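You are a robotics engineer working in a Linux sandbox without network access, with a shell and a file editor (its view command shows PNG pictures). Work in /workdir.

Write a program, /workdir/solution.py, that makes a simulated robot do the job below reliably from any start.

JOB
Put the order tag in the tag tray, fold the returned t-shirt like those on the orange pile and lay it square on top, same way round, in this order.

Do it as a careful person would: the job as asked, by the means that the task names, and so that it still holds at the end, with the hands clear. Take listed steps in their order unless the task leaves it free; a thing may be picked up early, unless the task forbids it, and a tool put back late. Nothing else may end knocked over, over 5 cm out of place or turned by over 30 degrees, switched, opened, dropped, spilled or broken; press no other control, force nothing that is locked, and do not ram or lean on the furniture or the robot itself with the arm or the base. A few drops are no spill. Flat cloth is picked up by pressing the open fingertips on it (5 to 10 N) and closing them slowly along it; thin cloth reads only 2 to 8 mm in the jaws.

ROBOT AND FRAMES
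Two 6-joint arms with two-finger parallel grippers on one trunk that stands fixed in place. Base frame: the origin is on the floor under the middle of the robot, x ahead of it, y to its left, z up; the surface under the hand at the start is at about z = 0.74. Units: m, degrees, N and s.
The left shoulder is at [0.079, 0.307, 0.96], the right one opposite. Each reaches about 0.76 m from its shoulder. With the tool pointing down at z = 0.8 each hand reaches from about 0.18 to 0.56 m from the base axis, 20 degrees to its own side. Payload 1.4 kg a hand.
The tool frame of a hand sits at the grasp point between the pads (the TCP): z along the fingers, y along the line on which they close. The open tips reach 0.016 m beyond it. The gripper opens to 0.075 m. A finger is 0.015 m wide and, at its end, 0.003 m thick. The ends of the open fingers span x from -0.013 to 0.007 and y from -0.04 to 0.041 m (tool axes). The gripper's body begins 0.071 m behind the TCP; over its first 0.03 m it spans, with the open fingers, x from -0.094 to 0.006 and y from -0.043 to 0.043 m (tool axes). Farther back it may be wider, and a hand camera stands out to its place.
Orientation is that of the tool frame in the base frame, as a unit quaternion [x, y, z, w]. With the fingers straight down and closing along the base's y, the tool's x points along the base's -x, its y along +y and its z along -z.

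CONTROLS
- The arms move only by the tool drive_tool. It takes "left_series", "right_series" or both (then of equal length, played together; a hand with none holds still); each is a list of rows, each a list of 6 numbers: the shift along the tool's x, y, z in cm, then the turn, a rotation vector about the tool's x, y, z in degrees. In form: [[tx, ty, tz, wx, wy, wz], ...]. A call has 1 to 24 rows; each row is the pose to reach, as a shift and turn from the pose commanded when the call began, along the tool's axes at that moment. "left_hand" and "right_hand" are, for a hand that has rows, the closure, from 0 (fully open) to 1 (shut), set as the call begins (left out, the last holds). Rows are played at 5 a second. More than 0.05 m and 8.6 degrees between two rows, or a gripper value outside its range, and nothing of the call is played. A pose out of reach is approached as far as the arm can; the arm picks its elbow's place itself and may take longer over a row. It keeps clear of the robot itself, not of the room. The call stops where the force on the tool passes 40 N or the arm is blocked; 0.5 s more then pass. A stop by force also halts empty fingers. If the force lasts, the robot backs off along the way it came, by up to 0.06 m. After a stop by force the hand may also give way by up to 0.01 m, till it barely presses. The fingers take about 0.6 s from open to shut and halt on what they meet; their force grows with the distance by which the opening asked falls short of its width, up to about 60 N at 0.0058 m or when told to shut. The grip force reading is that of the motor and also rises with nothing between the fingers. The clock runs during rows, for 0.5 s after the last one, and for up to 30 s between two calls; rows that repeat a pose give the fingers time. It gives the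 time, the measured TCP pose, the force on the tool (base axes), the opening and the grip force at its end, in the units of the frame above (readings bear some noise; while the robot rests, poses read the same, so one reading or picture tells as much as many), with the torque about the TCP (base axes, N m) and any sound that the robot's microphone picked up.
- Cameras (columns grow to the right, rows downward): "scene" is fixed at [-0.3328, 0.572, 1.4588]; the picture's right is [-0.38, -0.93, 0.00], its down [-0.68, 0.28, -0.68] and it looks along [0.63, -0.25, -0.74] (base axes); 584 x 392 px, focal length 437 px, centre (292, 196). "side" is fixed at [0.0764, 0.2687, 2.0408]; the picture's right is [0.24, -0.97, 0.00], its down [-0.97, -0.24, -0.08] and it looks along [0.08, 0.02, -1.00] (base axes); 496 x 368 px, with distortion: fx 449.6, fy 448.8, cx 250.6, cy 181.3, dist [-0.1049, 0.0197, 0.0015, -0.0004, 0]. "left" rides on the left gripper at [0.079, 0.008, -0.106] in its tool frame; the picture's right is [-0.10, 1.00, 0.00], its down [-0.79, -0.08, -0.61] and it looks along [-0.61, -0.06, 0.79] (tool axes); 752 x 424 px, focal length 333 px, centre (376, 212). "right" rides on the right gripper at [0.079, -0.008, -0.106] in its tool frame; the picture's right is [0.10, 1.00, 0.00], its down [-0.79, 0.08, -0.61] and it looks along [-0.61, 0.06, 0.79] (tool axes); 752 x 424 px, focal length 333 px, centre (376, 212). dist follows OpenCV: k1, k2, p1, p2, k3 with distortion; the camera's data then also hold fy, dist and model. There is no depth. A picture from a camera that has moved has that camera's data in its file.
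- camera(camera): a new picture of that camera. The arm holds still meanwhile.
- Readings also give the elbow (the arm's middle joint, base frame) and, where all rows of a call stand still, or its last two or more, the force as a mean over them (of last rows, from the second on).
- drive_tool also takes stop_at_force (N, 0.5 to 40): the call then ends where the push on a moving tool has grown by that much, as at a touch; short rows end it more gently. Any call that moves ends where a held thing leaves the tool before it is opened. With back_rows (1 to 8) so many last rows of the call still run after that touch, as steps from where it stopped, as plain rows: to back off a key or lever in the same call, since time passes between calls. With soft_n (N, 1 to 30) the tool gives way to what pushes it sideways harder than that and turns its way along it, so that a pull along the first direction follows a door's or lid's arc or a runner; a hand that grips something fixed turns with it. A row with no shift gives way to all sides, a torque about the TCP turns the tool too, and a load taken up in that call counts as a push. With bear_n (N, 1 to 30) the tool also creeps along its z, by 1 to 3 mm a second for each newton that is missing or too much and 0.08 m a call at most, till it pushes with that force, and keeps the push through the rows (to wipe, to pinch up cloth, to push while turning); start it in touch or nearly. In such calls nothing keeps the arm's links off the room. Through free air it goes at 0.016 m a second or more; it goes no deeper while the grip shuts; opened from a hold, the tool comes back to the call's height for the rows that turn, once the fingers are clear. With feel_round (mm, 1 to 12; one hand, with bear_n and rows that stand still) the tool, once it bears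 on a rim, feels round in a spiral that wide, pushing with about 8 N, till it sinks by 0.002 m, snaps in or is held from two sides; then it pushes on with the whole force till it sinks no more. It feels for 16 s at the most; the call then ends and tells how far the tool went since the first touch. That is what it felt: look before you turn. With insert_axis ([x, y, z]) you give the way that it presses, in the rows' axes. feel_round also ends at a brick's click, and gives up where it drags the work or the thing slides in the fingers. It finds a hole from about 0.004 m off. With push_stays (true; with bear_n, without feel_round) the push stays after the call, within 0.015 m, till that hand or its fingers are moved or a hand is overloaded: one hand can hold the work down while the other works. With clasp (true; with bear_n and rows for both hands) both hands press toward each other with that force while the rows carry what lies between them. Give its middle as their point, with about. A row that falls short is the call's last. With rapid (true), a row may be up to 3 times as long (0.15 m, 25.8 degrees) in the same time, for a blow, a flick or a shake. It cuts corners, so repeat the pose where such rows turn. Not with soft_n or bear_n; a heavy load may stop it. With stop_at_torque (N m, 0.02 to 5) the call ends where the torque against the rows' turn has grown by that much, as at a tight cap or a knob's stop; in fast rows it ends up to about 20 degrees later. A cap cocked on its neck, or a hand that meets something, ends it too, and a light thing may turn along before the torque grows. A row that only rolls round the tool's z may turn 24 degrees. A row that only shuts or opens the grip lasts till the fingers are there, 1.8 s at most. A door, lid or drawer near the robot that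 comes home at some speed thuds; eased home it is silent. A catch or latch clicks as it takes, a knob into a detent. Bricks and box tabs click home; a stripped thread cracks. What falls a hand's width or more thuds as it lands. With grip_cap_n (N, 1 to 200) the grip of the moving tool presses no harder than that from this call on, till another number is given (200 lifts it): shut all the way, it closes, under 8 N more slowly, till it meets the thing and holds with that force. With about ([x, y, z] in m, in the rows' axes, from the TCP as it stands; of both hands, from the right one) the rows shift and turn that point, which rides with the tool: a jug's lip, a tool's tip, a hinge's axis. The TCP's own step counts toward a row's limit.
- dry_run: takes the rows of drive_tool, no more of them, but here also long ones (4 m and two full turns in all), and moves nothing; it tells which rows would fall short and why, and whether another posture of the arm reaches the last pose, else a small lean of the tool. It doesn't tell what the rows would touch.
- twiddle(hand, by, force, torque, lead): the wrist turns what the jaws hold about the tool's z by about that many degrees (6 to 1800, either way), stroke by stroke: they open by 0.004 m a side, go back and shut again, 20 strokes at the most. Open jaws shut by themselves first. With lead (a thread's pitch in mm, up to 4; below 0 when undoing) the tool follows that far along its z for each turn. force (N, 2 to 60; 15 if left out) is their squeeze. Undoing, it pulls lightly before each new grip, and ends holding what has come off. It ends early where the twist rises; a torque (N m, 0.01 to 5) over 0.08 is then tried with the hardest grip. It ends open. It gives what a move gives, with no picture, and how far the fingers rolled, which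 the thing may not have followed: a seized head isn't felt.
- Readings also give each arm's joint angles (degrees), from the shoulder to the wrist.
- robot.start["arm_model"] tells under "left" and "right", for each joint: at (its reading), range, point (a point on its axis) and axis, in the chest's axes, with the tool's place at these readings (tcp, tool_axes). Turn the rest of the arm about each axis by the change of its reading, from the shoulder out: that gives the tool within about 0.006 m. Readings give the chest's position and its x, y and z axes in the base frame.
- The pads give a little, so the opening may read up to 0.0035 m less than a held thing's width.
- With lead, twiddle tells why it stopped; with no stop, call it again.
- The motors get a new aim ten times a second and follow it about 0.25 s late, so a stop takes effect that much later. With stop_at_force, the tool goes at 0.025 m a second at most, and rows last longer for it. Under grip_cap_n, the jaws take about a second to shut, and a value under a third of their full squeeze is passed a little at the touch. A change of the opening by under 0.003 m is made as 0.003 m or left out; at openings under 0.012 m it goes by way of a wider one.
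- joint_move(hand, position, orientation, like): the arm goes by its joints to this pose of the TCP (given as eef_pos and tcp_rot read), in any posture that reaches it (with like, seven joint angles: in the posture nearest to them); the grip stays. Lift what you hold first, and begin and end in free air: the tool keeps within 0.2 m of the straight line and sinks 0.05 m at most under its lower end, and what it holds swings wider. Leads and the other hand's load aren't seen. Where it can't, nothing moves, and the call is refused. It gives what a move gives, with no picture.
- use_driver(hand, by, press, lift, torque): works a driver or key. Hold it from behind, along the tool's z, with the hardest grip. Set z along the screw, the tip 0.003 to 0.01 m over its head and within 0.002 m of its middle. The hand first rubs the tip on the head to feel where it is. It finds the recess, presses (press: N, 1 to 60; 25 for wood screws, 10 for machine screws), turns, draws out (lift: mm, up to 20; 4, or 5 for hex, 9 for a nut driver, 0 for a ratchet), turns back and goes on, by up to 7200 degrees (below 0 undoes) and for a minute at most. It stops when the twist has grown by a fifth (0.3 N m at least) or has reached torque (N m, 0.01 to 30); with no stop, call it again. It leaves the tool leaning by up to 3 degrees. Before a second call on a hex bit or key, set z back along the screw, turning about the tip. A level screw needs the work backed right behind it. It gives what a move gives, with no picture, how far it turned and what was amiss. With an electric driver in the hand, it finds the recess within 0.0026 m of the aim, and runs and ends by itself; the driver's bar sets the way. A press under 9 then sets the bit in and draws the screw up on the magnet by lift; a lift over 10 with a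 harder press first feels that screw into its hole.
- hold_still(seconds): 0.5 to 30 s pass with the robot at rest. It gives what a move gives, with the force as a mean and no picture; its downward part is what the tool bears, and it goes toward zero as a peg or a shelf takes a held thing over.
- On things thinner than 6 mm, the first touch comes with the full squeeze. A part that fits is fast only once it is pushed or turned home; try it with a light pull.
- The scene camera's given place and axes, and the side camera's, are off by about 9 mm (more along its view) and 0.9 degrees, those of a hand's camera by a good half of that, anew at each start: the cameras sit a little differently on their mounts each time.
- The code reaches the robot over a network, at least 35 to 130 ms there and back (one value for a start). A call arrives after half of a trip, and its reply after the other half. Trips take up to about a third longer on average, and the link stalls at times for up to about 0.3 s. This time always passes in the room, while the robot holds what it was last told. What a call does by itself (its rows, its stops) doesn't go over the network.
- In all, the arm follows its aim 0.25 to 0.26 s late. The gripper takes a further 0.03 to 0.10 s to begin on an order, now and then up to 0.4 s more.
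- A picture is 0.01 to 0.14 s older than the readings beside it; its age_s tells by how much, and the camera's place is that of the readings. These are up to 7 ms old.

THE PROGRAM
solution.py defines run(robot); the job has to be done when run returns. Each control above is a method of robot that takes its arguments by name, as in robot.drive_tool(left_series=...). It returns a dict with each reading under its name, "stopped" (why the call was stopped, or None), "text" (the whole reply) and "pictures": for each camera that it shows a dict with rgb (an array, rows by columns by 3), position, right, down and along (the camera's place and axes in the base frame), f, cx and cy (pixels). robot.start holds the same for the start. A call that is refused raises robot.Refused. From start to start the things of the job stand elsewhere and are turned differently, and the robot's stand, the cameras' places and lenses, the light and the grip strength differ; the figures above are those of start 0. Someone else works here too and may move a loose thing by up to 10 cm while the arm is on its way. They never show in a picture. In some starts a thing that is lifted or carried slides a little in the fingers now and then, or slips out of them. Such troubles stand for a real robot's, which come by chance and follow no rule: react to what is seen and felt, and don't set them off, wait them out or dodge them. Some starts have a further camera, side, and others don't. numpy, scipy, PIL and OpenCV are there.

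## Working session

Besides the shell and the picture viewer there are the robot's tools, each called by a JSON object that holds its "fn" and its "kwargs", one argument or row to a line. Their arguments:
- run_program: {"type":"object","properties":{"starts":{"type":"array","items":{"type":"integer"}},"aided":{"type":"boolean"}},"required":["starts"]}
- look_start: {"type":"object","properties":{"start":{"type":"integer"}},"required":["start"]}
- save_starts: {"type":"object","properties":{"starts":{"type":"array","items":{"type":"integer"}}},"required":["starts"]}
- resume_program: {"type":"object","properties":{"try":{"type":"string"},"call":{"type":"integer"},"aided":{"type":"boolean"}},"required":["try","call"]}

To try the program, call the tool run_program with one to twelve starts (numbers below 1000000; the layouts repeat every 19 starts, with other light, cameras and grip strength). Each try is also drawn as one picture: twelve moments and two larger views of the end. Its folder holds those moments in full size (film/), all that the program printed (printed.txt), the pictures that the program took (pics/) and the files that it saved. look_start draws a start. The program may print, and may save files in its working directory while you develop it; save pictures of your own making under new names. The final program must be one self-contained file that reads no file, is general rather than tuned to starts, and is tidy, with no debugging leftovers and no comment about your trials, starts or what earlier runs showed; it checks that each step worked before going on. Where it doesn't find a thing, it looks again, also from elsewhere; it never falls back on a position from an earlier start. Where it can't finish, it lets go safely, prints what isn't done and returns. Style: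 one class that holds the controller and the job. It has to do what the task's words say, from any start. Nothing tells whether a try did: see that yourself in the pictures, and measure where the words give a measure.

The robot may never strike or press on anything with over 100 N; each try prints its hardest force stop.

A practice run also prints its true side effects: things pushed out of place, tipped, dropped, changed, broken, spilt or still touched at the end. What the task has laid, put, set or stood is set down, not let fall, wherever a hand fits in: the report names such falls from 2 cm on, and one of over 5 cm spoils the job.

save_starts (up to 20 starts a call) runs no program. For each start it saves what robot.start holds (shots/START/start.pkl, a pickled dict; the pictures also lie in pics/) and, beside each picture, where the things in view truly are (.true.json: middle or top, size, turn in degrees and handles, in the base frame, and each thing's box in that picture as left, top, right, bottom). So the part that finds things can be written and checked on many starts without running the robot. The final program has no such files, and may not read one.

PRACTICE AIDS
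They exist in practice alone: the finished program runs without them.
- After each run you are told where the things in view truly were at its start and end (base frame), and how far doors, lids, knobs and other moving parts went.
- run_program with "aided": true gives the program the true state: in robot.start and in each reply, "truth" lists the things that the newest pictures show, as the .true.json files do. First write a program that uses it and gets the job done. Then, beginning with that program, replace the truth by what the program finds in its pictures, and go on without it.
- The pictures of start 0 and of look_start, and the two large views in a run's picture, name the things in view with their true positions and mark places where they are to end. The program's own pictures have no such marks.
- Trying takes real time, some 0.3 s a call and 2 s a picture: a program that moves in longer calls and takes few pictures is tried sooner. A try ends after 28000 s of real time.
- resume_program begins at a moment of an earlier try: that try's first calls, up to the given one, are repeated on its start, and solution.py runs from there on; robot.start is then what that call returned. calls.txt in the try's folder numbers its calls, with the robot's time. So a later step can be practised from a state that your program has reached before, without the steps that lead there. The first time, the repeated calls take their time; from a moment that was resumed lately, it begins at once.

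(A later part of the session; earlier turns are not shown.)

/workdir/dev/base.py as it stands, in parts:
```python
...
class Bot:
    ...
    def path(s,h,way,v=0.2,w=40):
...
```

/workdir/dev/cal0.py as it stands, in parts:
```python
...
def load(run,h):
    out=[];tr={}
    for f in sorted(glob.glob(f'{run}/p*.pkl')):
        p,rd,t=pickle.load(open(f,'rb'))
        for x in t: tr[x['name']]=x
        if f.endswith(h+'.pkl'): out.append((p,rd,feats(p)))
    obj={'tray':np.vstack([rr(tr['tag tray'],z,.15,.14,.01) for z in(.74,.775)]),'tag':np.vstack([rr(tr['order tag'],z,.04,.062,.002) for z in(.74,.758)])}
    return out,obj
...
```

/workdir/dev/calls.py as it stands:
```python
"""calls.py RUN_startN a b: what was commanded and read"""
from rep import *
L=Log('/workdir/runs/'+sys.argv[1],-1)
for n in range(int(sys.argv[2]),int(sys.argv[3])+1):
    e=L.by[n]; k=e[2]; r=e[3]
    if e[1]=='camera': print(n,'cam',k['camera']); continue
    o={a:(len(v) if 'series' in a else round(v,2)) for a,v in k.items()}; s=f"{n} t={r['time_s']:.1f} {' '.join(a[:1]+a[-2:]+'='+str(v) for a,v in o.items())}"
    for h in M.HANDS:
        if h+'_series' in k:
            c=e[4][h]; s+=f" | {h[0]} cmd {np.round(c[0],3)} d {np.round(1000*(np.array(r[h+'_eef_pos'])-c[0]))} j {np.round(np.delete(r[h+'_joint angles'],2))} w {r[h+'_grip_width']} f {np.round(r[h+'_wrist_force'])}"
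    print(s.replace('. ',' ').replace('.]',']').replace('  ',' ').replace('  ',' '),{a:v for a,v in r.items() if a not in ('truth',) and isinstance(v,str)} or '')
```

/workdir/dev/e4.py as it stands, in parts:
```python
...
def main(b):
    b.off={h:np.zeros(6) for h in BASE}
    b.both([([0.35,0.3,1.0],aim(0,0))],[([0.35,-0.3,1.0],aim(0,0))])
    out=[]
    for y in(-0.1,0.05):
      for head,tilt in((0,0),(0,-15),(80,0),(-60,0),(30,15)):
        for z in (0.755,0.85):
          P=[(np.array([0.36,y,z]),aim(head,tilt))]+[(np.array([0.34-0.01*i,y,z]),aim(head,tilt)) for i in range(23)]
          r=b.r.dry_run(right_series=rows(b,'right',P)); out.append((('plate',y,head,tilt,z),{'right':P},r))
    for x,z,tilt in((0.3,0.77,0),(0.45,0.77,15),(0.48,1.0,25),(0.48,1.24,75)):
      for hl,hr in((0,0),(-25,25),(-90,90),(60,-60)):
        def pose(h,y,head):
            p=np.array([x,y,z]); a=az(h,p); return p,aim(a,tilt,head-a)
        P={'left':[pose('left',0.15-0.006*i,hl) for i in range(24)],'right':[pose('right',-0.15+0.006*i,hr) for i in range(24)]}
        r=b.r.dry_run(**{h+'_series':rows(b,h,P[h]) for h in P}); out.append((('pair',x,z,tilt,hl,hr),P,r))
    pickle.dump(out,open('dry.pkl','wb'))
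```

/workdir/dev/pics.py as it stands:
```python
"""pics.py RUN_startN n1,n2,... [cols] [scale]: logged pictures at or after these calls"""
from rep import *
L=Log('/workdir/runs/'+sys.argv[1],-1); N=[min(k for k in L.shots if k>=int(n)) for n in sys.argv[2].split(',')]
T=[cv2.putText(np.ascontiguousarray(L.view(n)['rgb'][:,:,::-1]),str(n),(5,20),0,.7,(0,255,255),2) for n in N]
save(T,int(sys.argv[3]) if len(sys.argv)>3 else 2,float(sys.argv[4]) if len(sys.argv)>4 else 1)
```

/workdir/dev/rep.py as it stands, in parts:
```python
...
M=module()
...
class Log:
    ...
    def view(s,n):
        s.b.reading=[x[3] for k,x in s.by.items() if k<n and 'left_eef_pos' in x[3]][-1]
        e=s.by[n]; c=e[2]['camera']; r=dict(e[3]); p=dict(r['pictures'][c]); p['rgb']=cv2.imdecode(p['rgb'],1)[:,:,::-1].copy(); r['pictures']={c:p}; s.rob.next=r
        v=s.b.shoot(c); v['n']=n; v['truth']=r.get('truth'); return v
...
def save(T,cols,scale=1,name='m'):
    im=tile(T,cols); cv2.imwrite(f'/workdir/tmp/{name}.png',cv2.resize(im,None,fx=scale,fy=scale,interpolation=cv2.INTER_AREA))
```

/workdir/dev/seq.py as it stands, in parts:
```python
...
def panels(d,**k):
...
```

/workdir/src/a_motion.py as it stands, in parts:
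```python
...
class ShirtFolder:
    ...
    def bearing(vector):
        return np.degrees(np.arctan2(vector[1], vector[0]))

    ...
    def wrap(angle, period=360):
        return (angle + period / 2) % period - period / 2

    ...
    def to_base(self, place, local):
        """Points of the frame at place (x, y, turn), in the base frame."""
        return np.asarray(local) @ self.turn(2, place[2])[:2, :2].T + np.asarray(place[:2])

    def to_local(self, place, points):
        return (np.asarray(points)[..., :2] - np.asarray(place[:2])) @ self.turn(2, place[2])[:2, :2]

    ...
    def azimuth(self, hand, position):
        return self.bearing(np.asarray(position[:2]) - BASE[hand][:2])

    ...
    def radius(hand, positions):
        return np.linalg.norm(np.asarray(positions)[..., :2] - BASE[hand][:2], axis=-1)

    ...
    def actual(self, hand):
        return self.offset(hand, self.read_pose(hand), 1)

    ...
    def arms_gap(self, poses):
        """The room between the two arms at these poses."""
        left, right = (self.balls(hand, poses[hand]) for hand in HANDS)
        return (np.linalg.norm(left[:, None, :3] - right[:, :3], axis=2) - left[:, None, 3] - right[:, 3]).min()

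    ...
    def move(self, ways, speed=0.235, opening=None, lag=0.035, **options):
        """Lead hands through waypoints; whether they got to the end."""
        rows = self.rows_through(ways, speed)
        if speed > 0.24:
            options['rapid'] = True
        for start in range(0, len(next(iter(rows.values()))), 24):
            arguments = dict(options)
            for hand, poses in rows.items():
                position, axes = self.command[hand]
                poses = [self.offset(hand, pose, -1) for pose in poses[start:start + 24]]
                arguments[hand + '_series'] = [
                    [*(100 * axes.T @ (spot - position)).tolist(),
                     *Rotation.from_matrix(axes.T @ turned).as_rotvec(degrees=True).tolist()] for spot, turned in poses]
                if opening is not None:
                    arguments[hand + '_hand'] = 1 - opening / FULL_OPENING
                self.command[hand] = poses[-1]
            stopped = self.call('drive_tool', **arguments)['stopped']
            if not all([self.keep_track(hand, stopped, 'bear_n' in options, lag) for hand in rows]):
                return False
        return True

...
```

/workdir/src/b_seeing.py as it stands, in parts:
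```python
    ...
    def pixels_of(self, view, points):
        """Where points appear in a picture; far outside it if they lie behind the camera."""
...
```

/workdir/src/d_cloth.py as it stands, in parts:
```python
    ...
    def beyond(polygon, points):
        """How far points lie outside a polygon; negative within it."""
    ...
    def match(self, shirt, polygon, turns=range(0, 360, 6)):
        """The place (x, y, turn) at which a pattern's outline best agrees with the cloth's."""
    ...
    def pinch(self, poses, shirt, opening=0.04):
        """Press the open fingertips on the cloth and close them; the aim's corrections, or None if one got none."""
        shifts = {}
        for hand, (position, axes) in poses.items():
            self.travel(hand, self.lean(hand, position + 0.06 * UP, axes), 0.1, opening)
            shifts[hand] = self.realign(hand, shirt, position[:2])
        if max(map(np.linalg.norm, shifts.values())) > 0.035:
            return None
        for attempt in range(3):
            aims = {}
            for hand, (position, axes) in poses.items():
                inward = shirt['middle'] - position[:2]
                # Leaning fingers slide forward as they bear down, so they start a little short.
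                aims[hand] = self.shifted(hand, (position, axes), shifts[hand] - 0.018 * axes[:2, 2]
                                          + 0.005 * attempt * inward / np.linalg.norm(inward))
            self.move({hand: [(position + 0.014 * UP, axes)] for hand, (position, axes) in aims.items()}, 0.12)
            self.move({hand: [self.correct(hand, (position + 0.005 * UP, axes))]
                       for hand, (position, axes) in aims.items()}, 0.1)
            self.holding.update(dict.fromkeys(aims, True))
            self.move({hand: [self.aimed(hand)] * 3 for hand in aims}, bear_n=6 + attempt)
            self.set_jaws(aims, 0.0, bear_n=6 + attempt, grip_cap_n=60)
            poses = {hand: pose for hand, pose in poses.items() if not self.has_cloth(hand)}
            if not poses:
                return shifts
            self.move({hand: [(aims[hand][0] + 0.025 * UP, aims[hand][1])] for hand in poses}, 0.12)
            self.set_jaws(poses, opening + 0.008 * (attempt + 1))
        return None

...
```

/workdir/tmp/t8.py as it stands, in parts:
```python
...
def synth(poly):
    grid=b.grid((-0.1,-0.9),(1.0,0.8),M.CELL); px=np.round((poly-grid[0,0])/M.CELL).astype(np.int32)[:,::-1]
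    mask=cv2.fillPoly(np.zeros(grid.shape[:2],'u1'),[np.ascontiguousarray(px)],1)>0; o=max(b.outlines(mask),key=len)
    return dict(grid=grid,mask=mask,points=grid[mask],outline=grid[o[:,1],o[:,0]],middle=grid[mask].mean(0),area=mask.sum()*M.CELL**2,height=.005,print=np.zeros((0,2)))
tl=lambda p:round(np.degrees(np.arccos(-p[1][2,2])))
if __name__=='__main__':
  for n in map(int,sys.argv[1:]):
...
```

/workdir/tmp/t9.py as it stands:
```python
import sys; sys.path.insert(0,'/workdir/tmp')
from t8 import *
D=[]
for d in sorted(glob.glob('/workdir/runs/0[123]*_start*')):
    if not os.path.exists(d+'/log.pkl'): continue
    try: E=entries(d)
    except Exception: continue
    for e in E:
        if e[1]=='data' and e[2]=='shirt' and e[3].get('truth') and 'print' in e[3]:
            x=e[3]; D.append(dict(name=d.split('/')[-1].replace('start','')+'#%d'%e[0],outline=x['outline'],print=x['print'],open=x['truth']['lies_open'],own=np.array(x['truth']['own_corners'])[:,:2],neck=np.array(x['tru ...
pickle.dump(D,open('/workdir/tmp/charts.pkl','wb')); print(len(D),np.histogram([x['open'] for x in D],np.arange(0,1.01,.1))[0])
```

View /workdir/tmp/m.png

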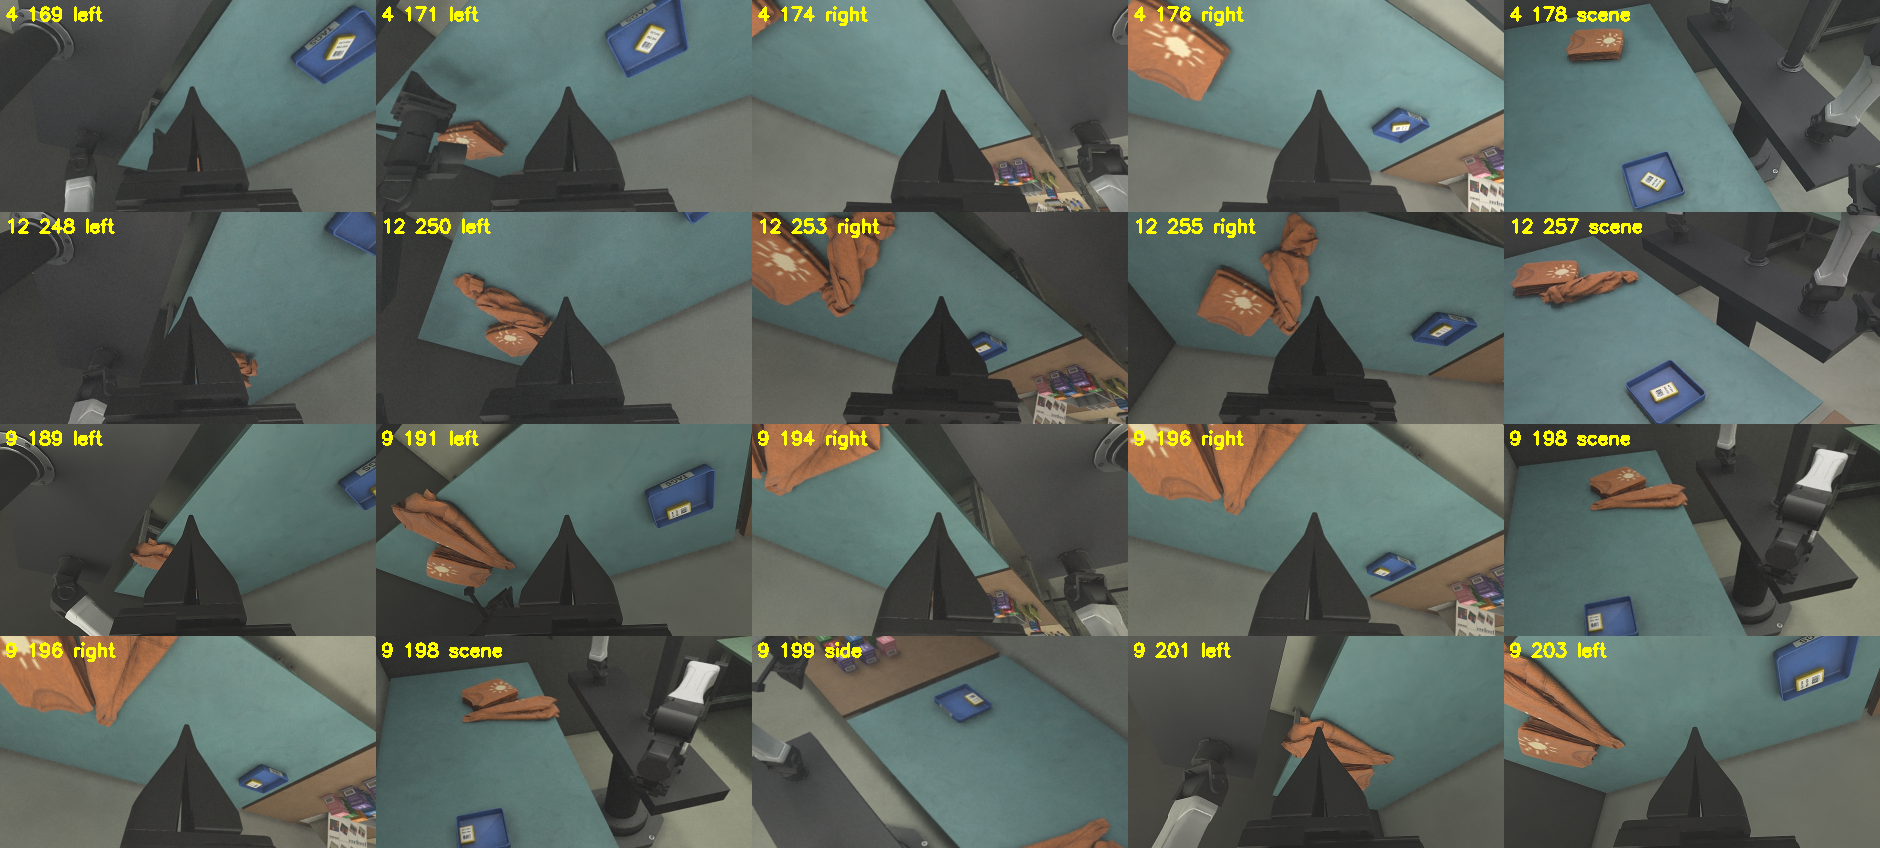

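```bash
cd /workdir/dev && export OMP_NUM_THREADS=1; sed -i "s/s.b.reading=\[x\[3\] for k,x in s.by.items() if k<n and 'left_eef_pos' in x\[3\]\]\[-1\]/s.b.reading=([s.rob.start]+[x[3] for k,x in s.by.items() if k<n and 'left_eef_pos' in x[3]])[-1]/" rep.py; sed -i "s/if e\[1\]=='data' and/if len(e)>3 and e[1]=='data' and/" ../tmp/t9.py; python ../tmp/t9.py; python pics.py 033_start4 1,3,6,8,10,12 3 0.6
```

```text
177 [ 0  0 42  9  9 25 30 18 37  7]
```

View /workdir/tmp/m.png

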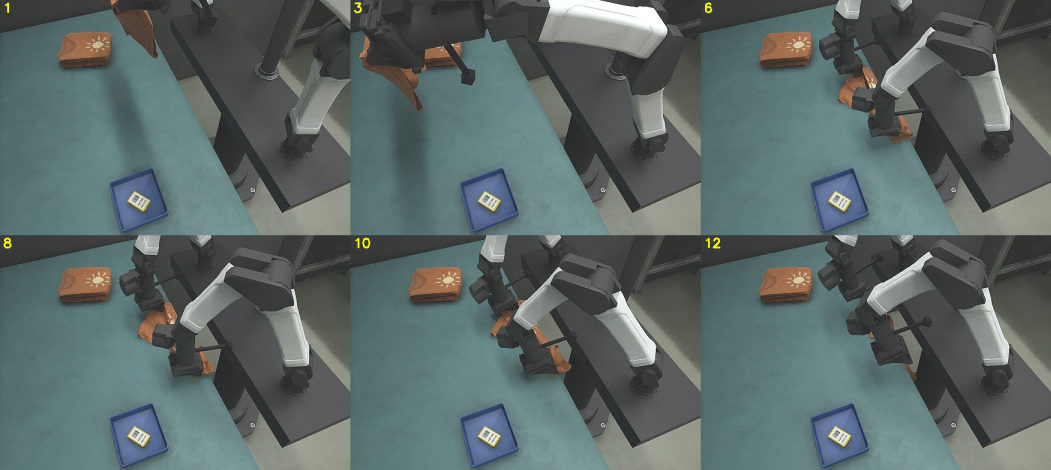

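```bash
cd /workdir/dev && export OMP_NUM_THREADS=1; python calls.py 032_start9 167 182 | sed -E 's/j \[[^]]*\]//g' | cut -c1-200 | sed -n '3,8p;13,16p'; cat > ../tmp/t10.py <<'E'
import sys; sys.path.insert(0,'/workdir/dev')
from rep import *
import re
from scipy.spatial.transform import Rotation as R
ok=[]
for d in sorted(glob.glob('/workdir/runs/032_*')):
    L=Log(d,-1); b=L.b; prev=None; rd=None
    for n,e in L.by.items():
        if e[1]=='drive_tool' and rd is not None:
            msg=' '.join(v for k,v in e[3].items() if isinstance(v,str)); k=e[2]; N=len(k.get('left_series') or k.get('right_series')); G=[]
            for i in range(N):
                P={}
                for h in M.HANDS:
                    if h+'_series' in k:
                        last=np.array(k[h+'_series'][-1]); A=e[4][h][1]@R.from_rotvec(last[3:],degrees=True).as_matrix().T; p=e[4][h][0]-A@last[:3]/100
                        r=np.array(k[h+'_series'][i]); P[h]=(p+A@r[:3]/100,A@R.from_rotvec(r[3:],degrees=True).as_matrix())
                    else: P[h]=e[4][h]
                try: G.append(b.arms_gap(P))
                except TypeError: G.append(9)
            m=re.search(r'row (\d+)',msg)
            if msg and 'left the tool' not in msg: print(d[-7:],n,re.sub(r'\(1 is at the shoulder\)|; the commanded.*','',msg)[:95],np.round(G[max(0,int(m[1])-3):int(m[1])],3) if m else '')
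            elif min(G)<0.03: ok.append(round(min(G),3))
        rd=1
print(sorted(ok))
E
python ../tmp/t10.py | grep -v "joint 6"
```

```text
169 t=250.6 les=2 res=2 | l cmd [0.56 0.142 0.81 ] d [-5 0 -7]  w 0.0024 f [-0 1 -2] | r cmd [0.299 0.113 0.804] d [-3 -0 -1]  w 0.0024 f [ 1 1 -1] 
170 t=254.7 les=17 res=17 | l cmd [0.432 0.079 1.271] d [-5 1 -6]  w 0.0024 f [ 1 -1 2] | r cmd [ 0.431 -0.172 1.272] d [-4 0 -5]  w 0.0024 f [1 1 2] 
171 t=255.6 les=1 res=1 | l cmd [0.432 0.096 1.271] d [-6 1 -8]  w 0.0024 f [ 2 -2 1] | r cmd [ 0.431 -0.189 1.272] d [-2 1 -1]  w 0.0024 f [ 0 0 -1] 
172 t=256.5 les=1 res=1 | l cmd [0.432 0.113 1.271] d [-5 1 -7]  w 0.0024 f [ 1 -0 0] | r cmd [ 0.431 -0.206 1.272] d [-2 2 -2]  w 0.0024 f [1 1 2] 
173 t=257.4 les=1 res=1 | l cmd [0.432 0.13 1.271] d [-3 1 -5]  w 0.0024 f [ 1 -1 0] | r cmd [ 0.431 -0.224 1.272] d [-2 2 -4]  w 0.0024 f [1 1 2] 
174 t=258.2 les=1 res=1 | l cmd [0.432 0.148 1.271] d [-3 -0 -5]  w 0.0024 f [ 0 -0 -2] | r cmd [ 0.431 -0.241 1.272] d [-1 2 -2]  w 0.0024 f [-1 1 -2] 
179 t=262.7 les=1 res=1 | l cmd [0.432 0.234 1.271] d [-4 -1 -5]  w 0.0024 f [-0 0 -2] | r cmd [ 0.43 -0.326 1.272] d [-2 2 -2]  w 0.0024 f [ 1 -1 1] 
180 t=263.7 les=1 res=1 | l cmd [0.432 0.251 1.271] d [-5 -0 -5]  w 0.0024 f [ 0 -1 1] | r cmd [ 0.43 -0.343 1.272] d [-3 1 -2]  w 0.0024 f [-1 1 -3] 
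181 t=265.7 rid=1 les=6 res=6 | l cmd [0.432 0.244 1.271] d [-4 2 -9]  w 0.0024 f [ 1 0 -0] | r cmd [ 0.43 -0.337 1.272] d [-5 -1 -4]  w 0.0024 f [ 0 0 -2] 
182 t=268.7 les=7 res=7 | l cmd [0.232 0.271 1.228] d [-3 0 -3]  w 0.0024 f [ 0 1 -0] | r cmd [ 0.23 -0.311 1.229] d [-2 0 -0]  w 0.0024 f [ 0 1 -1] 
start10 107 row 4 (row 4: the arm would meet the other arm; short by 0.017 m and 3.0 degrees)  [0.029 0.016 0.004]
start10 311 row 2 (row 2: the arm would meet the other arm; short by 0.018 m and 2.0 degrees)  [-0.005  0.006]
start10 312 row 1 (row 1: the arm would meet the other arm; short by 0.009 m and 5.0 degrees) [0.011]
start10 314 row 2 (row 2: the arm would meet the other arm; short by 0.026 m and 0.0 degrees) [-0.     0.001]
start10 387 row 1 (row 1: the arm would meet the other arm; short by 0.019 m and 3.0 degrees) [-0.042]
start10 388 row 1 (row 1: the arm can't take that pose from this posture; short by 0.0 m and 6.0 degrees) [-0.032]
start10 389 row 1 (row 1: the arm can't take that pose from this posture; short by 0.027 m and 0.0 degrees) [-0.029]
start11 143 row 1 (row 1: the arm can't take that pose from this posture; short by 0.0 m and 3.0 degrees) [0.189]
start11 175 row 1 (row 1: the arm can't take that pose from this posture; short by 0.0 m and 5.0 degrees) [0.171]
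start11 176 row 6 (row 6: the arm would meet the robot's body; short by 0.001 m and 5.0 degrees) [0.189 0.202 0.217]
start11 364 row 6 (row 6: the arm would meet the robot's body; short by 0.001 m and 6.0 degrees) [0.189 0.203 0.218]
start12 240 row 16 (row 16: the arm would meet the other arm; short by 0.021 m and 2.0 degrees) row 16 (row [-0.018 -0.048 -0.058]
start12 242 row 1 (row 1: the arm would meet the other arm; short by 0.027 m and 5.0 degrees) [-0.038]
start12 365 row 15 (row 15: the arm would meet the other arm; short by 0.014 m and 2.0 degrees) [-0.02  -0.038 -0.046]
start12 367 row 3 (row 3: the arm would meet the other arm; short by 0.013 m and 2.0 degrees) [-0.031 -0.04  -0.041]
start13 97 row 15 (row 15: the arm would meet the robot's body; short by 0.004 m and 0.0 degrees) [0.205 0.186 0.169]
start13 98 row 2 (row 2: the arm would meet the robot's body; short by 0.003 m and 0.0 degrees) [0.152 0.138]
start13 101 row 6 (row 6: the arm would meet the robot's body; short by 0.004 m and 0.0 degrees) [0.077 0.062 0.049]
start13 104 row 1 (row 1: the arm would meet the robot's body; short by 0.006 m and 0.0 degrees) [0.023]
start13 108 row 15 (row 15: joint 4 at its end ; short by 0.011 m and 2.0 degrees) [0.094 0.108 0.123]
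start13 146 stopped in row 11 (left hand): the arm was blocked (arm near the other arm) [-0.015 -0.018 -0.02 ]
start13 148 row 1 (row 1: the arm would meet the other arm; short by 0.028 m and 1.0 degrees) [-0.009]
start13 149 row 1 (row 1: the arm would meet the other arm; short by 0.027 m and 1.0 degrees) [0.02]
start13 150 row 1 (row 1: the arm would meet the other arm; short by 0.045 m and 2.0 degrees) [0.033]
start14 113 row 1 (row 1: the arm can't take that pose from this posture; short by 0.0 m and 3.0 degrees) [0.142]
start14 440 stopped in row 8 (right hand): the arm was blocked [0.699 0.736 0.745]
start14 441 stopped in row 2 (right hand): the arm was blocked [0.73  0.745]
start17 83 row 4 (row 4: joint 4 at its end ; short by 0.007 m and 2.0 degrees) [0.507 0.506 0.505]
start17 93 row 8 (row 8: joint 4 at its end ; short by 0.012 m and 3.0 degrees) [0.51  0.507 0.505]
start17 116 row 2 (row 2: the arm would meet the other arm; short by 0.005 m and 3.0 degrees)  [-0.018 -0.051]
start17 155 row 9 (row 9: joint 4 at its end ; short by 0.009 m and 3.0 degrees) [0.346 0.347 0.347]
start17 159 row 4 (row 4: joint 4 at its end ; short by 0.023 m and 6.0 degrees) [0.486 0.498 0.501]
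start17 160 row 3 (row 3: joint 4 at its end ; short by 0.025 m and 6.0 degrees) [0.502 0.504 0.505]
_start4 103 row 2 (row 2: the arm would meet the other arm; short by 0.027 m and 6.0 degrees) [-0.002 -0.007]
_start4 105 row 2 (row 2: the arm would meet the other arm; short by 0.026 m and 0.0 degrees) [-0.01  -0.013]
_start4 130 row 12 (row 12: the arm would meet the other arm; short by 0.004 m and 2.0 degrees) [0.012 0.01  0.007]
_start4 165 row 1 (row 1: the arm can't take that pose from this posture; short by 0.0 m and 3.0 degrees) [0.131]
_start8 138 row 11 (row 11: the arm would meet the other arm; short by 0.005 m and 5.0 degrees) [-0.06  -0.058 -0.057]
[np.float64(-0.056), np.float64(-0.052), np.float64(-0.05), np.float64(-0.044), np.float64(-0.036), np.float64(-0.035), np.float64(-0.03), np.float64(-0.03), np.float64(-0.029), np.float64(-0.027), np.float64(-0.025), np.float64(-0.02), np.float64(-0.013), np.float64(-0.01), np.float64(-0.01), np.float64(-0.007), np.float64(-0.006), np.float64(-0.002), np.float64(-0.001), np.float64(-0.001), np.float64(0.0), np.float64(-0.0), np.float64(0.0), np.float64(0.001), np.float64(0.001), np.float64(0.002), np.float64(0.003), np.float64(0.003), np.float64(0.004), np.float64(0.005), np.float64(0.005), np.float64(0.006), np.float64(0.006), np.float64(0.006), np.float64(0.009), np.float64(0.009), np.float64(0.01), np.float64(0.013), np.float64(0.013), np.float64(0.014), np.float64(0.014), np.float64(0.016), np.float64(0.017), np.float64(0.017), np.float64(0.017), np.float64(0.018), np.float64(0.018), np.float64(0.018), np.float64(0.018), np.float64(0.018), np.float64(0.018), np.float64(0.019), np.float64(0.02), np.float64(0.02), np.float64(0.02), np.float64(0.02), np.float64(0.021), np.float64(0.021), np.float64(0.022), np.float64(0.022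), np.float64(0.023), np.float64(0.023), np.float64(0.023), np.float64(0.023), np.float64(0.024), np.float64(0.024), np.float64(0.024), np.float64(0.024), np.float64(0.025), np.float64(0.025), np.float64(0.025), np.float64(0.025), np.float64(0.025), np.float64(0.026), np.float64(0.026), np.float64(0.026), np.float64(0.027), np.float64(0.027), np.float64(0.027), np.float64(0.027), np.float64(0.027), np.float64(0.027), np.float64(0.027), np.float64(0.027), np.float64(0.027), np.float64(0.027), np.float64(0.027), np.float64(0.028), np.float64(0.028), np.float64(0.028), np.float64(0.028), np.float64(0.028), np.float64(0.029), np.float64(0.029), np.float64(0.029), np.float64(0.029), np.float64(0.029), np.float64(0.029), np.float64(0.03)]
```

```bash
cd /workdir/dev && export OMP_NUM_THREADS=1; cat > ../tmp/t11.py <<'E'
import sys; sys.path.insert(0,'/workdir/dev')
from rep import *
from scipy.spatial.transform import Rotation as R
rows=[]
for d in sorted(glob.glob('/workdir/runs/0[23]*_*')):
    try: L=Log(d,-1)
    except Exception: continue
    b=L.b
    for n,e in L.by.items():
        if e[1]=='drive_tool' and 'bear_n' in e[2] and 'grip_cap_n' in e[2] and n-2 in L.by:
            for h in M.HANDS:
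                if h+'_series' in e[2] and e[2]['bear_n']==6:
                    P=[]
                    for k in (n-2,n-1,n):
                        b.reading=L.by[k][3]; P.append(b.actual(h))
                    A=P[2][1]; tip=[p[0]+0.015*p[1][:,2] for p in P]
                    rows.append((d[-11:].replace('start',''),n,h[0],np.degrees(np.arccos(-A[2,2])),np.degrees(np.arcsin(A[2,1])),1000*(tip[2][2]-.74),1000*(tip[1][2]-.74),e[3][h+'_wrist_force'][2],L.by[n-1][3][h+'_wrist_force'][2],1000*e[3][h+'_grip_width'],b.radius(h,tip[2]),1000*np.linalg.norm((tip[2]-tip[0])[:2]),abs(b.wrap(b.bearing(A[:,1])-90-b.azimuth(h,tip[2])))))
X=np.array([r[3:] for r in rows])
for lo,hi in((0,10),(10,23),(23,31),(31,39),(39,60)):
    m=(X[:,0]>=lo)&(X[:,0]<hi); print(lo,hi,m.sum(),(X[m,6]<.8).sum(),'side',np.round(np.abs(X[m,1]).mean(),1),'z',np.round(np.median(X[m,2]),1),'f',np.round(np.median(X[m,4]),1))
print('tilt side z_end z_bear f_end f_bear w radius slide swing')
for r in rows:
    if r[9]<.8: print(r[:3],np.round(r[3:],2))
L=Log('/workdir/runs/032_start10',-1); b=L.b; T=[]
for n in (164,200):
    k=max(m for m in L.shots if m<=n and L.by[m][2]['camera']=='right'); v=L.view(k); im=np.ascontiguousarray(v['rgb'][:,:,::-1])
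    q=min(m for m,e in L.by.items() if m>k and 'grip_cap_n' in e[2]); b.reading=L.by[q][3]; p,A=b.actual('right')
    for s in(-1,1): cv2.circle(im,b.pixels_of(v,p+.015*A[:,2]+s*.02*A[:,1]).astype(int),4,(0,255,0),-1)
    T.append(im)
save(T,2)
E
python ../tmp/t11.py
```

```text
0 10 66 1 side 0.9 z -1.9 f 7.2
10 23 37 4 side 1.0 z -1.5 f 7.6
23 31 21 1 side 0.5 z -1.2 f 7.5
31 39 57 9 side 0.5 z -0.6 f 6.8
39 60 0 0 side nan z nan f nan
tilt side z_end z_bear f_end f_bear w radius slide swing
('022_14', 52, 'l') [36.98  0.08  4.16  5.35  6.4   4.9   0.    0.58 10.22 30.18]
('029_14', 22, 'l') [37.29 -0.05 -3.49  0.09  5.7   1.5   0.    0.62 16.21  0.06]
('030_14', 22, 'l') [37.16  0.04 -2.98  0.3   6.    2.9   0.    0.62 15.    0.19]
('032_10', 164, 'r') [28.6   0.18 -8.39  1.17  6.9   0.5   0.    0.6  14.77  0.06]
('032_10', 200, 'r') [36.1   0.02 -2.46  3.04  0.1   0.5   0.    0.59  8.93  0.09]
('032_10', 236, 'r') [36.03  0.23 -2.31  3.2   0.7   0.3   0.    0.59  8.73  0.15]
('032_10', 272, 'r') [37.35 -0.47 -7.57  3.33  6.5   0.4   0.    0.61 24.24 15.41]
('032_10', 335, 'r') [37.45 -0.44 -7.59  3.38  6.4   0.1   0.    0.61 23.78 15.34]
('032_12', 322, 'r') [12.16  0.44  1.06  1.44  7.3   3.1   0.    0.19  1.98 31.16]
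('032_13', 100, 'l') [ 22.78  -6.03 131.5  133.84   0.4    1.1    0.     0.36   4.05  22.97]
('032_13', 100, 'r') [35.66  0.08 36.64 38.34  0.5   2.    0.    0.29  3.09 60.99]
('032_14', 203, 'r') [37.2  -0.21 -4.31 -0.54  7.3   1.3   0.    0.6  17.89 15.31]
('032_14', 260, 'r') [19.89 -0.79  0.58  0.88  9.    4.3   0.    0.32  4.04 30.98]
('/032_2', 104, 'l') [ 11.42 -10.95 165.19 166.45   0.8    0.9    0.     0.2    1.3  127.03]
('/032_2', 104, 'r') [ 4.09  0.28 32.72 34.53  1.1   0.5   0.    0.44  1.62  0.14]/workdir/dev/../tmp/t11.py:20: RuntimeWarning: Mean of empty slice.
  m=(X[:,0]>=lo)&(X[:,0]<hi); print(lo,hi,m.sum(),(X[m,6]<.8).sum(),'side',np.round(np.abs(X[m,1]).mean(),1),'z',np.round(np.median(X[m,2]),1),'f',np.round(np.median(X[m,4]),1))
numpy/_core/_methods.py:144: RuntimeWarning: invalid value encountered in scalar divide
  ret = ret.dtype.type(ret / rcount)
numpy/_core/fromnumeric.py:3860: RuntimeWarning: Mean of empty slice.
  return _methods._mean(a, axis=axis, dtype=dtype,
```

View /workdir/tmp/m.png

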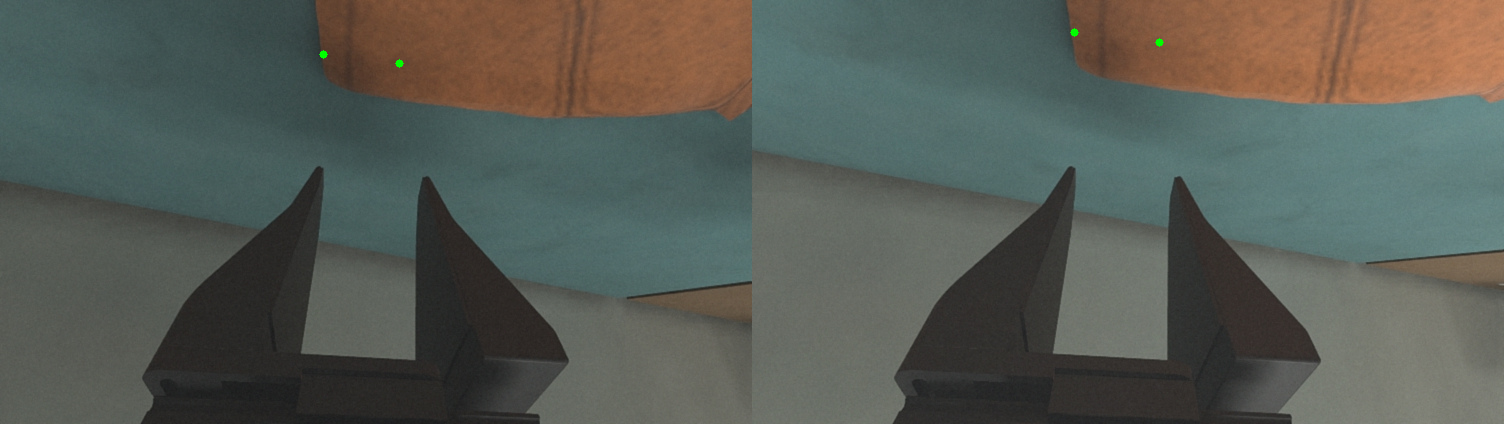

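```bash
cd /workdir/dev && export OMP_NUM_THREADS=1; python - <<'E'
from seq import *
T=[f() for f in panels('/workdir/runs/032_start14',res=0.0015,size=0.56)[3:]]
L=Log('/workdir/runs/032_start14',-1); N=[n for _,t,x in L.data if t=='snap' for n in x]
T+=[cv2.resize(np.ascontiguousarray(L.view(n)['rgb'][:,100:652,::-1]),(374,288),interpolation=cv2.INTER_AREA) for n in N[:1]]
T+=[f() for f in panels('/workdir/runs/032_start3',res=0.0015,size=0.56)[8:13]]
save(T,5)
E
sed -n '/FLAT/,/JUDGE/p' ../runs/032_start14/trace.txt | cut -c1-170 | grep -v 'shirt area'
```

```text
[193] t=288/895 FLAT [ 6.82000e-01 -1.90000e-02  1.78855e+02]
[203] t=316/952 EMPTY ['right']
[209] t=323/985 pinch left [ 0.356 -0.223] shift [ 0. -1.] miss [ 1. -3.  3.] tilt 36 w 0.002
[209] t=323/985 pinch right [ 0.638 -0.173] shift [-8. -3.] miss [-2.  4. -3.] tilt 36 w 0.002
[236] t=368/1073 pinch left [0.649 0.123] shift [-2.  2.] miss [ 2. -2. -3.] tilt 36 w 0.002
[236] t=368/1073 pinch right [0.391 0.144] shift [1. 3.] miss [-1. -1.  3.] tilt 36 w 0.003
[260] t=402/1141 EMPTY ['right']
[266] t=409/1173 pinch left [0.299 0.083] shift [1. 0.] miss [4. 3. 2.] tilt 20 w 0.002
[266] t=409/1173 pinch right [ 0.274 -0.063] shift [ 1. -2.] miss [11. -0.  2.] tilt 20 w 0.001
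[282] t=431/1246 PACKET [ 0.606 -0.008 -7.121  0.201  0.213]
[282] t=431/1246 print [  0.622  -0.03  -10.922]
[286] t=435/1250 pile guess [ 0.416 -0.462 21.145] seen [ 0.415 -0.459 25.174] [ 0.431 -0.463 24.   ] [[1.0, -12.0, 1.0], [8.0, -4.0, -2.0]]
[311] t=462/1298 drag right [ 0.415 -0.459  0.813] [ 0.34  -0.16   0.813] tilt [0, 0, 0, 0, 0] [2, 2, 9, 14, 18, 19, 17, 19, 17, 19, 17, 13, 17, 18, 15, 16, 18, 17, 15, 1
[315] t=467/1302 pile guess [ 0.339 -0.16  -7.089] seen [ 0.334 -0.158 -5.602] [ 0.352 -0.163 -6.   ] [[2.0, -25.0, 2.0], [7.0, -22.0, -1.0]]
[334] t=489/1335 drag right [ 0.334 -0.158  0.813] [0.358 0.023 0.813] tilt [0, 0, 0, 0, 0] [3, 7, 18, 14, 12, 14, 16, 13, 14, 13, 14, 14, 15, 15, 28]
[339] t=496/1341 pile guess [ 0.359  0.022 -7.12 ] seen [  0.355   0.026 -11.749] [  0.373   0.019 -14.   ] [[2.0, -30.0, 3.0], [7.0, -24.0, 0.0]]
[348] t=507/1350 pile guess [  0.355   0.026 -11.749] seen [  0.355   0.026 -12.572] [  0.373   0.019 -14.   ] [[2.0, -30.0, 3.0], [7.0, -24.0, 0.0]]
[357] t=526/1408 pinch left [0.524 0.091] shift [1. 4.] miss [ 4. -3. -2.] tilt 20 w 0.004
[357] t=526/1408 pinch right [ 0.502 -0.084] shift [ 0. -3.] miss [ 4. -1.  1.] tilt 4 w 0.006
[366] t=544/1477 JUDGE corners [[-117, -102], [90, -89], [58, 109], [-119, 97]] neck [82, -2] own [[48, 26], [54, -29], [-45, 25], [-23, 33]] z [11, 4, 5, 5, 5] top 0.039
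```

View /workdir/tmp/m.png

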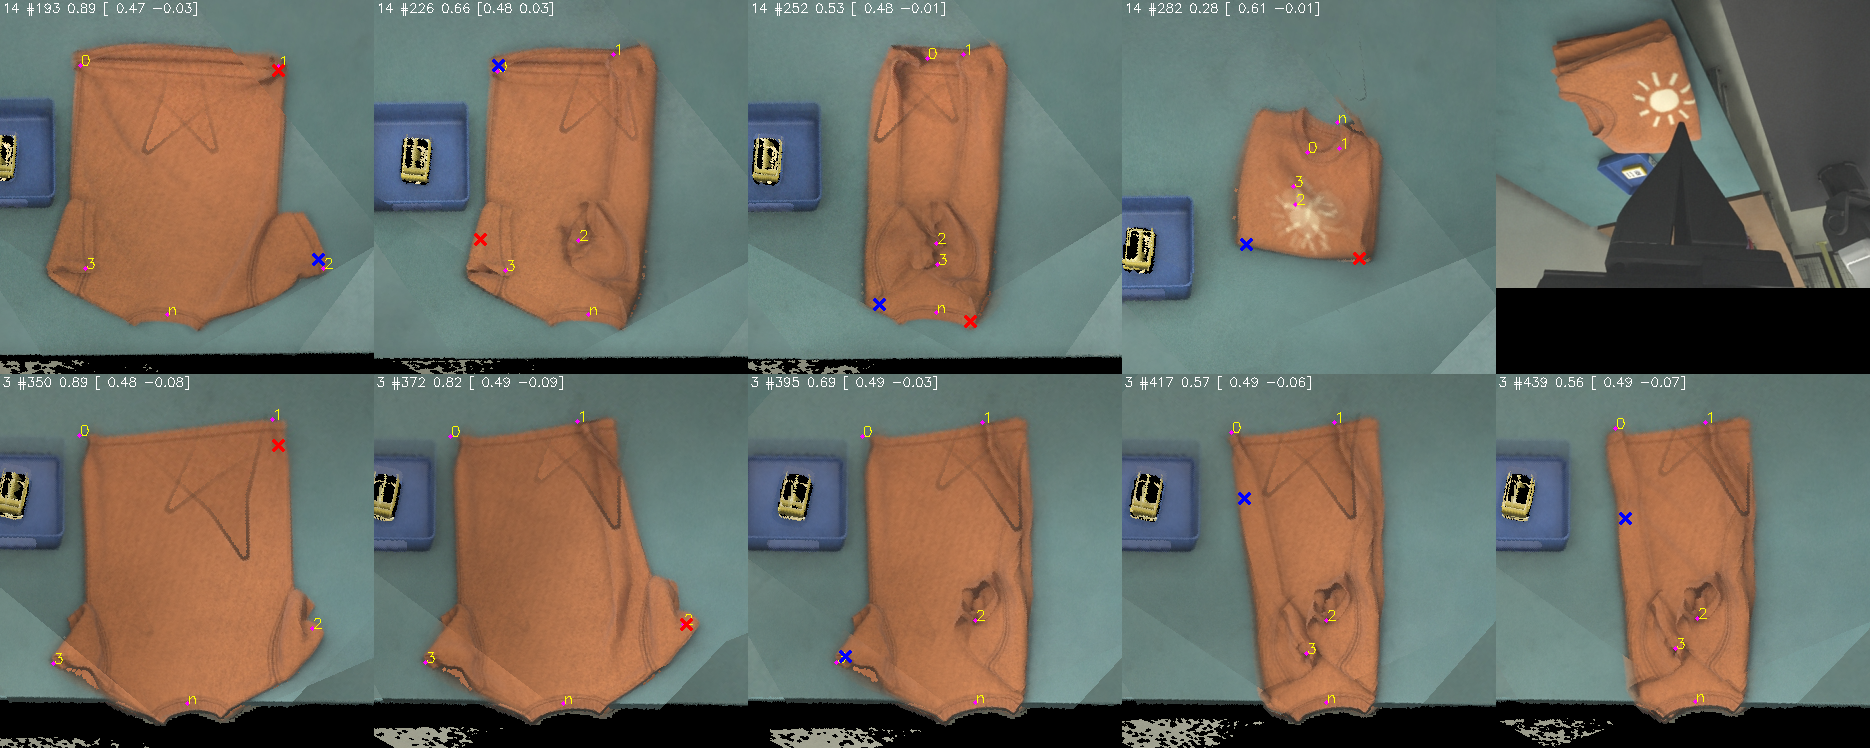

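```bash
cd /workdir/dev && export OMP_NUM_THREADS=1; cat > ../tmp/t12.py <<'E'
import sys; sys.path.insert(0,'/workdir/tmp')
from t8 import *
D=pickle.load(open('/workdir/tmp/charts.pkl','rb')); U=[]
for x in D:
    if x['open']>=0.55 and not any(np.abs(x['own']-u['own']).max()<0.025 for u in U) and np.linalg.norm(x['own'][2]-x['own'][3])+np.linalg.norm(x['own'][0]-x['own'][1])>0.25: U.append(x)
for x in U: x['sh']=synth(x['outline']); x['sh']['print']=x['print']
def draw(x,polys=(),pts=(),txt='',res=.0042,S=160):
    c=(x['outline'].max(0)+x['outline'].min(0))/2; px=lambda p:np.round((c-np.asarray(p))[...,::-1]/res+S/2).astype(np.int32); im=np.zeros((S,S,3),'u1')
    cv2.fillPoly(im,[px(x['outline'])],(40,80,140))
    for p in x['print'][::2]: cv2.circle(im,px(p),0,(200,230,255))
    for p in polys: cv2.polylines(im,[px(p)],True,(0,255,0))
    for k,p in enumerate(x['own']): cv2.putText(im,'0123'[k],px(p),0,.4,(0,255,255))
    for p,col in pts: cv2.drawMarker(im,px(p),col,1,9,2)
    return cv2.putText(im,txt,(1,10),0,.38,(255,255,255))
if __name__=='__main__':
    T=[]
    for x in U:
        sh=x['sh']; p=b.match(sh,M.SHIRT); loc=b.to_local(p,sh['outline']); m=b.beyond(M.SHIRT,loc); fit=(1/(1+(m/.012)**2)).mean()
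        T.append((fit,draw(x,[b.to_base(p,M.SHIRT)],txt=f"{x['name'][1:]} {fit:.2f} {sh['area']*1000:.0f}")))
    T.sort(key=lambda t:-t[0]); print(len(T)); save([t[1] for t in T],12)
E
python ../tmp/t12.py
```

```text
79
```

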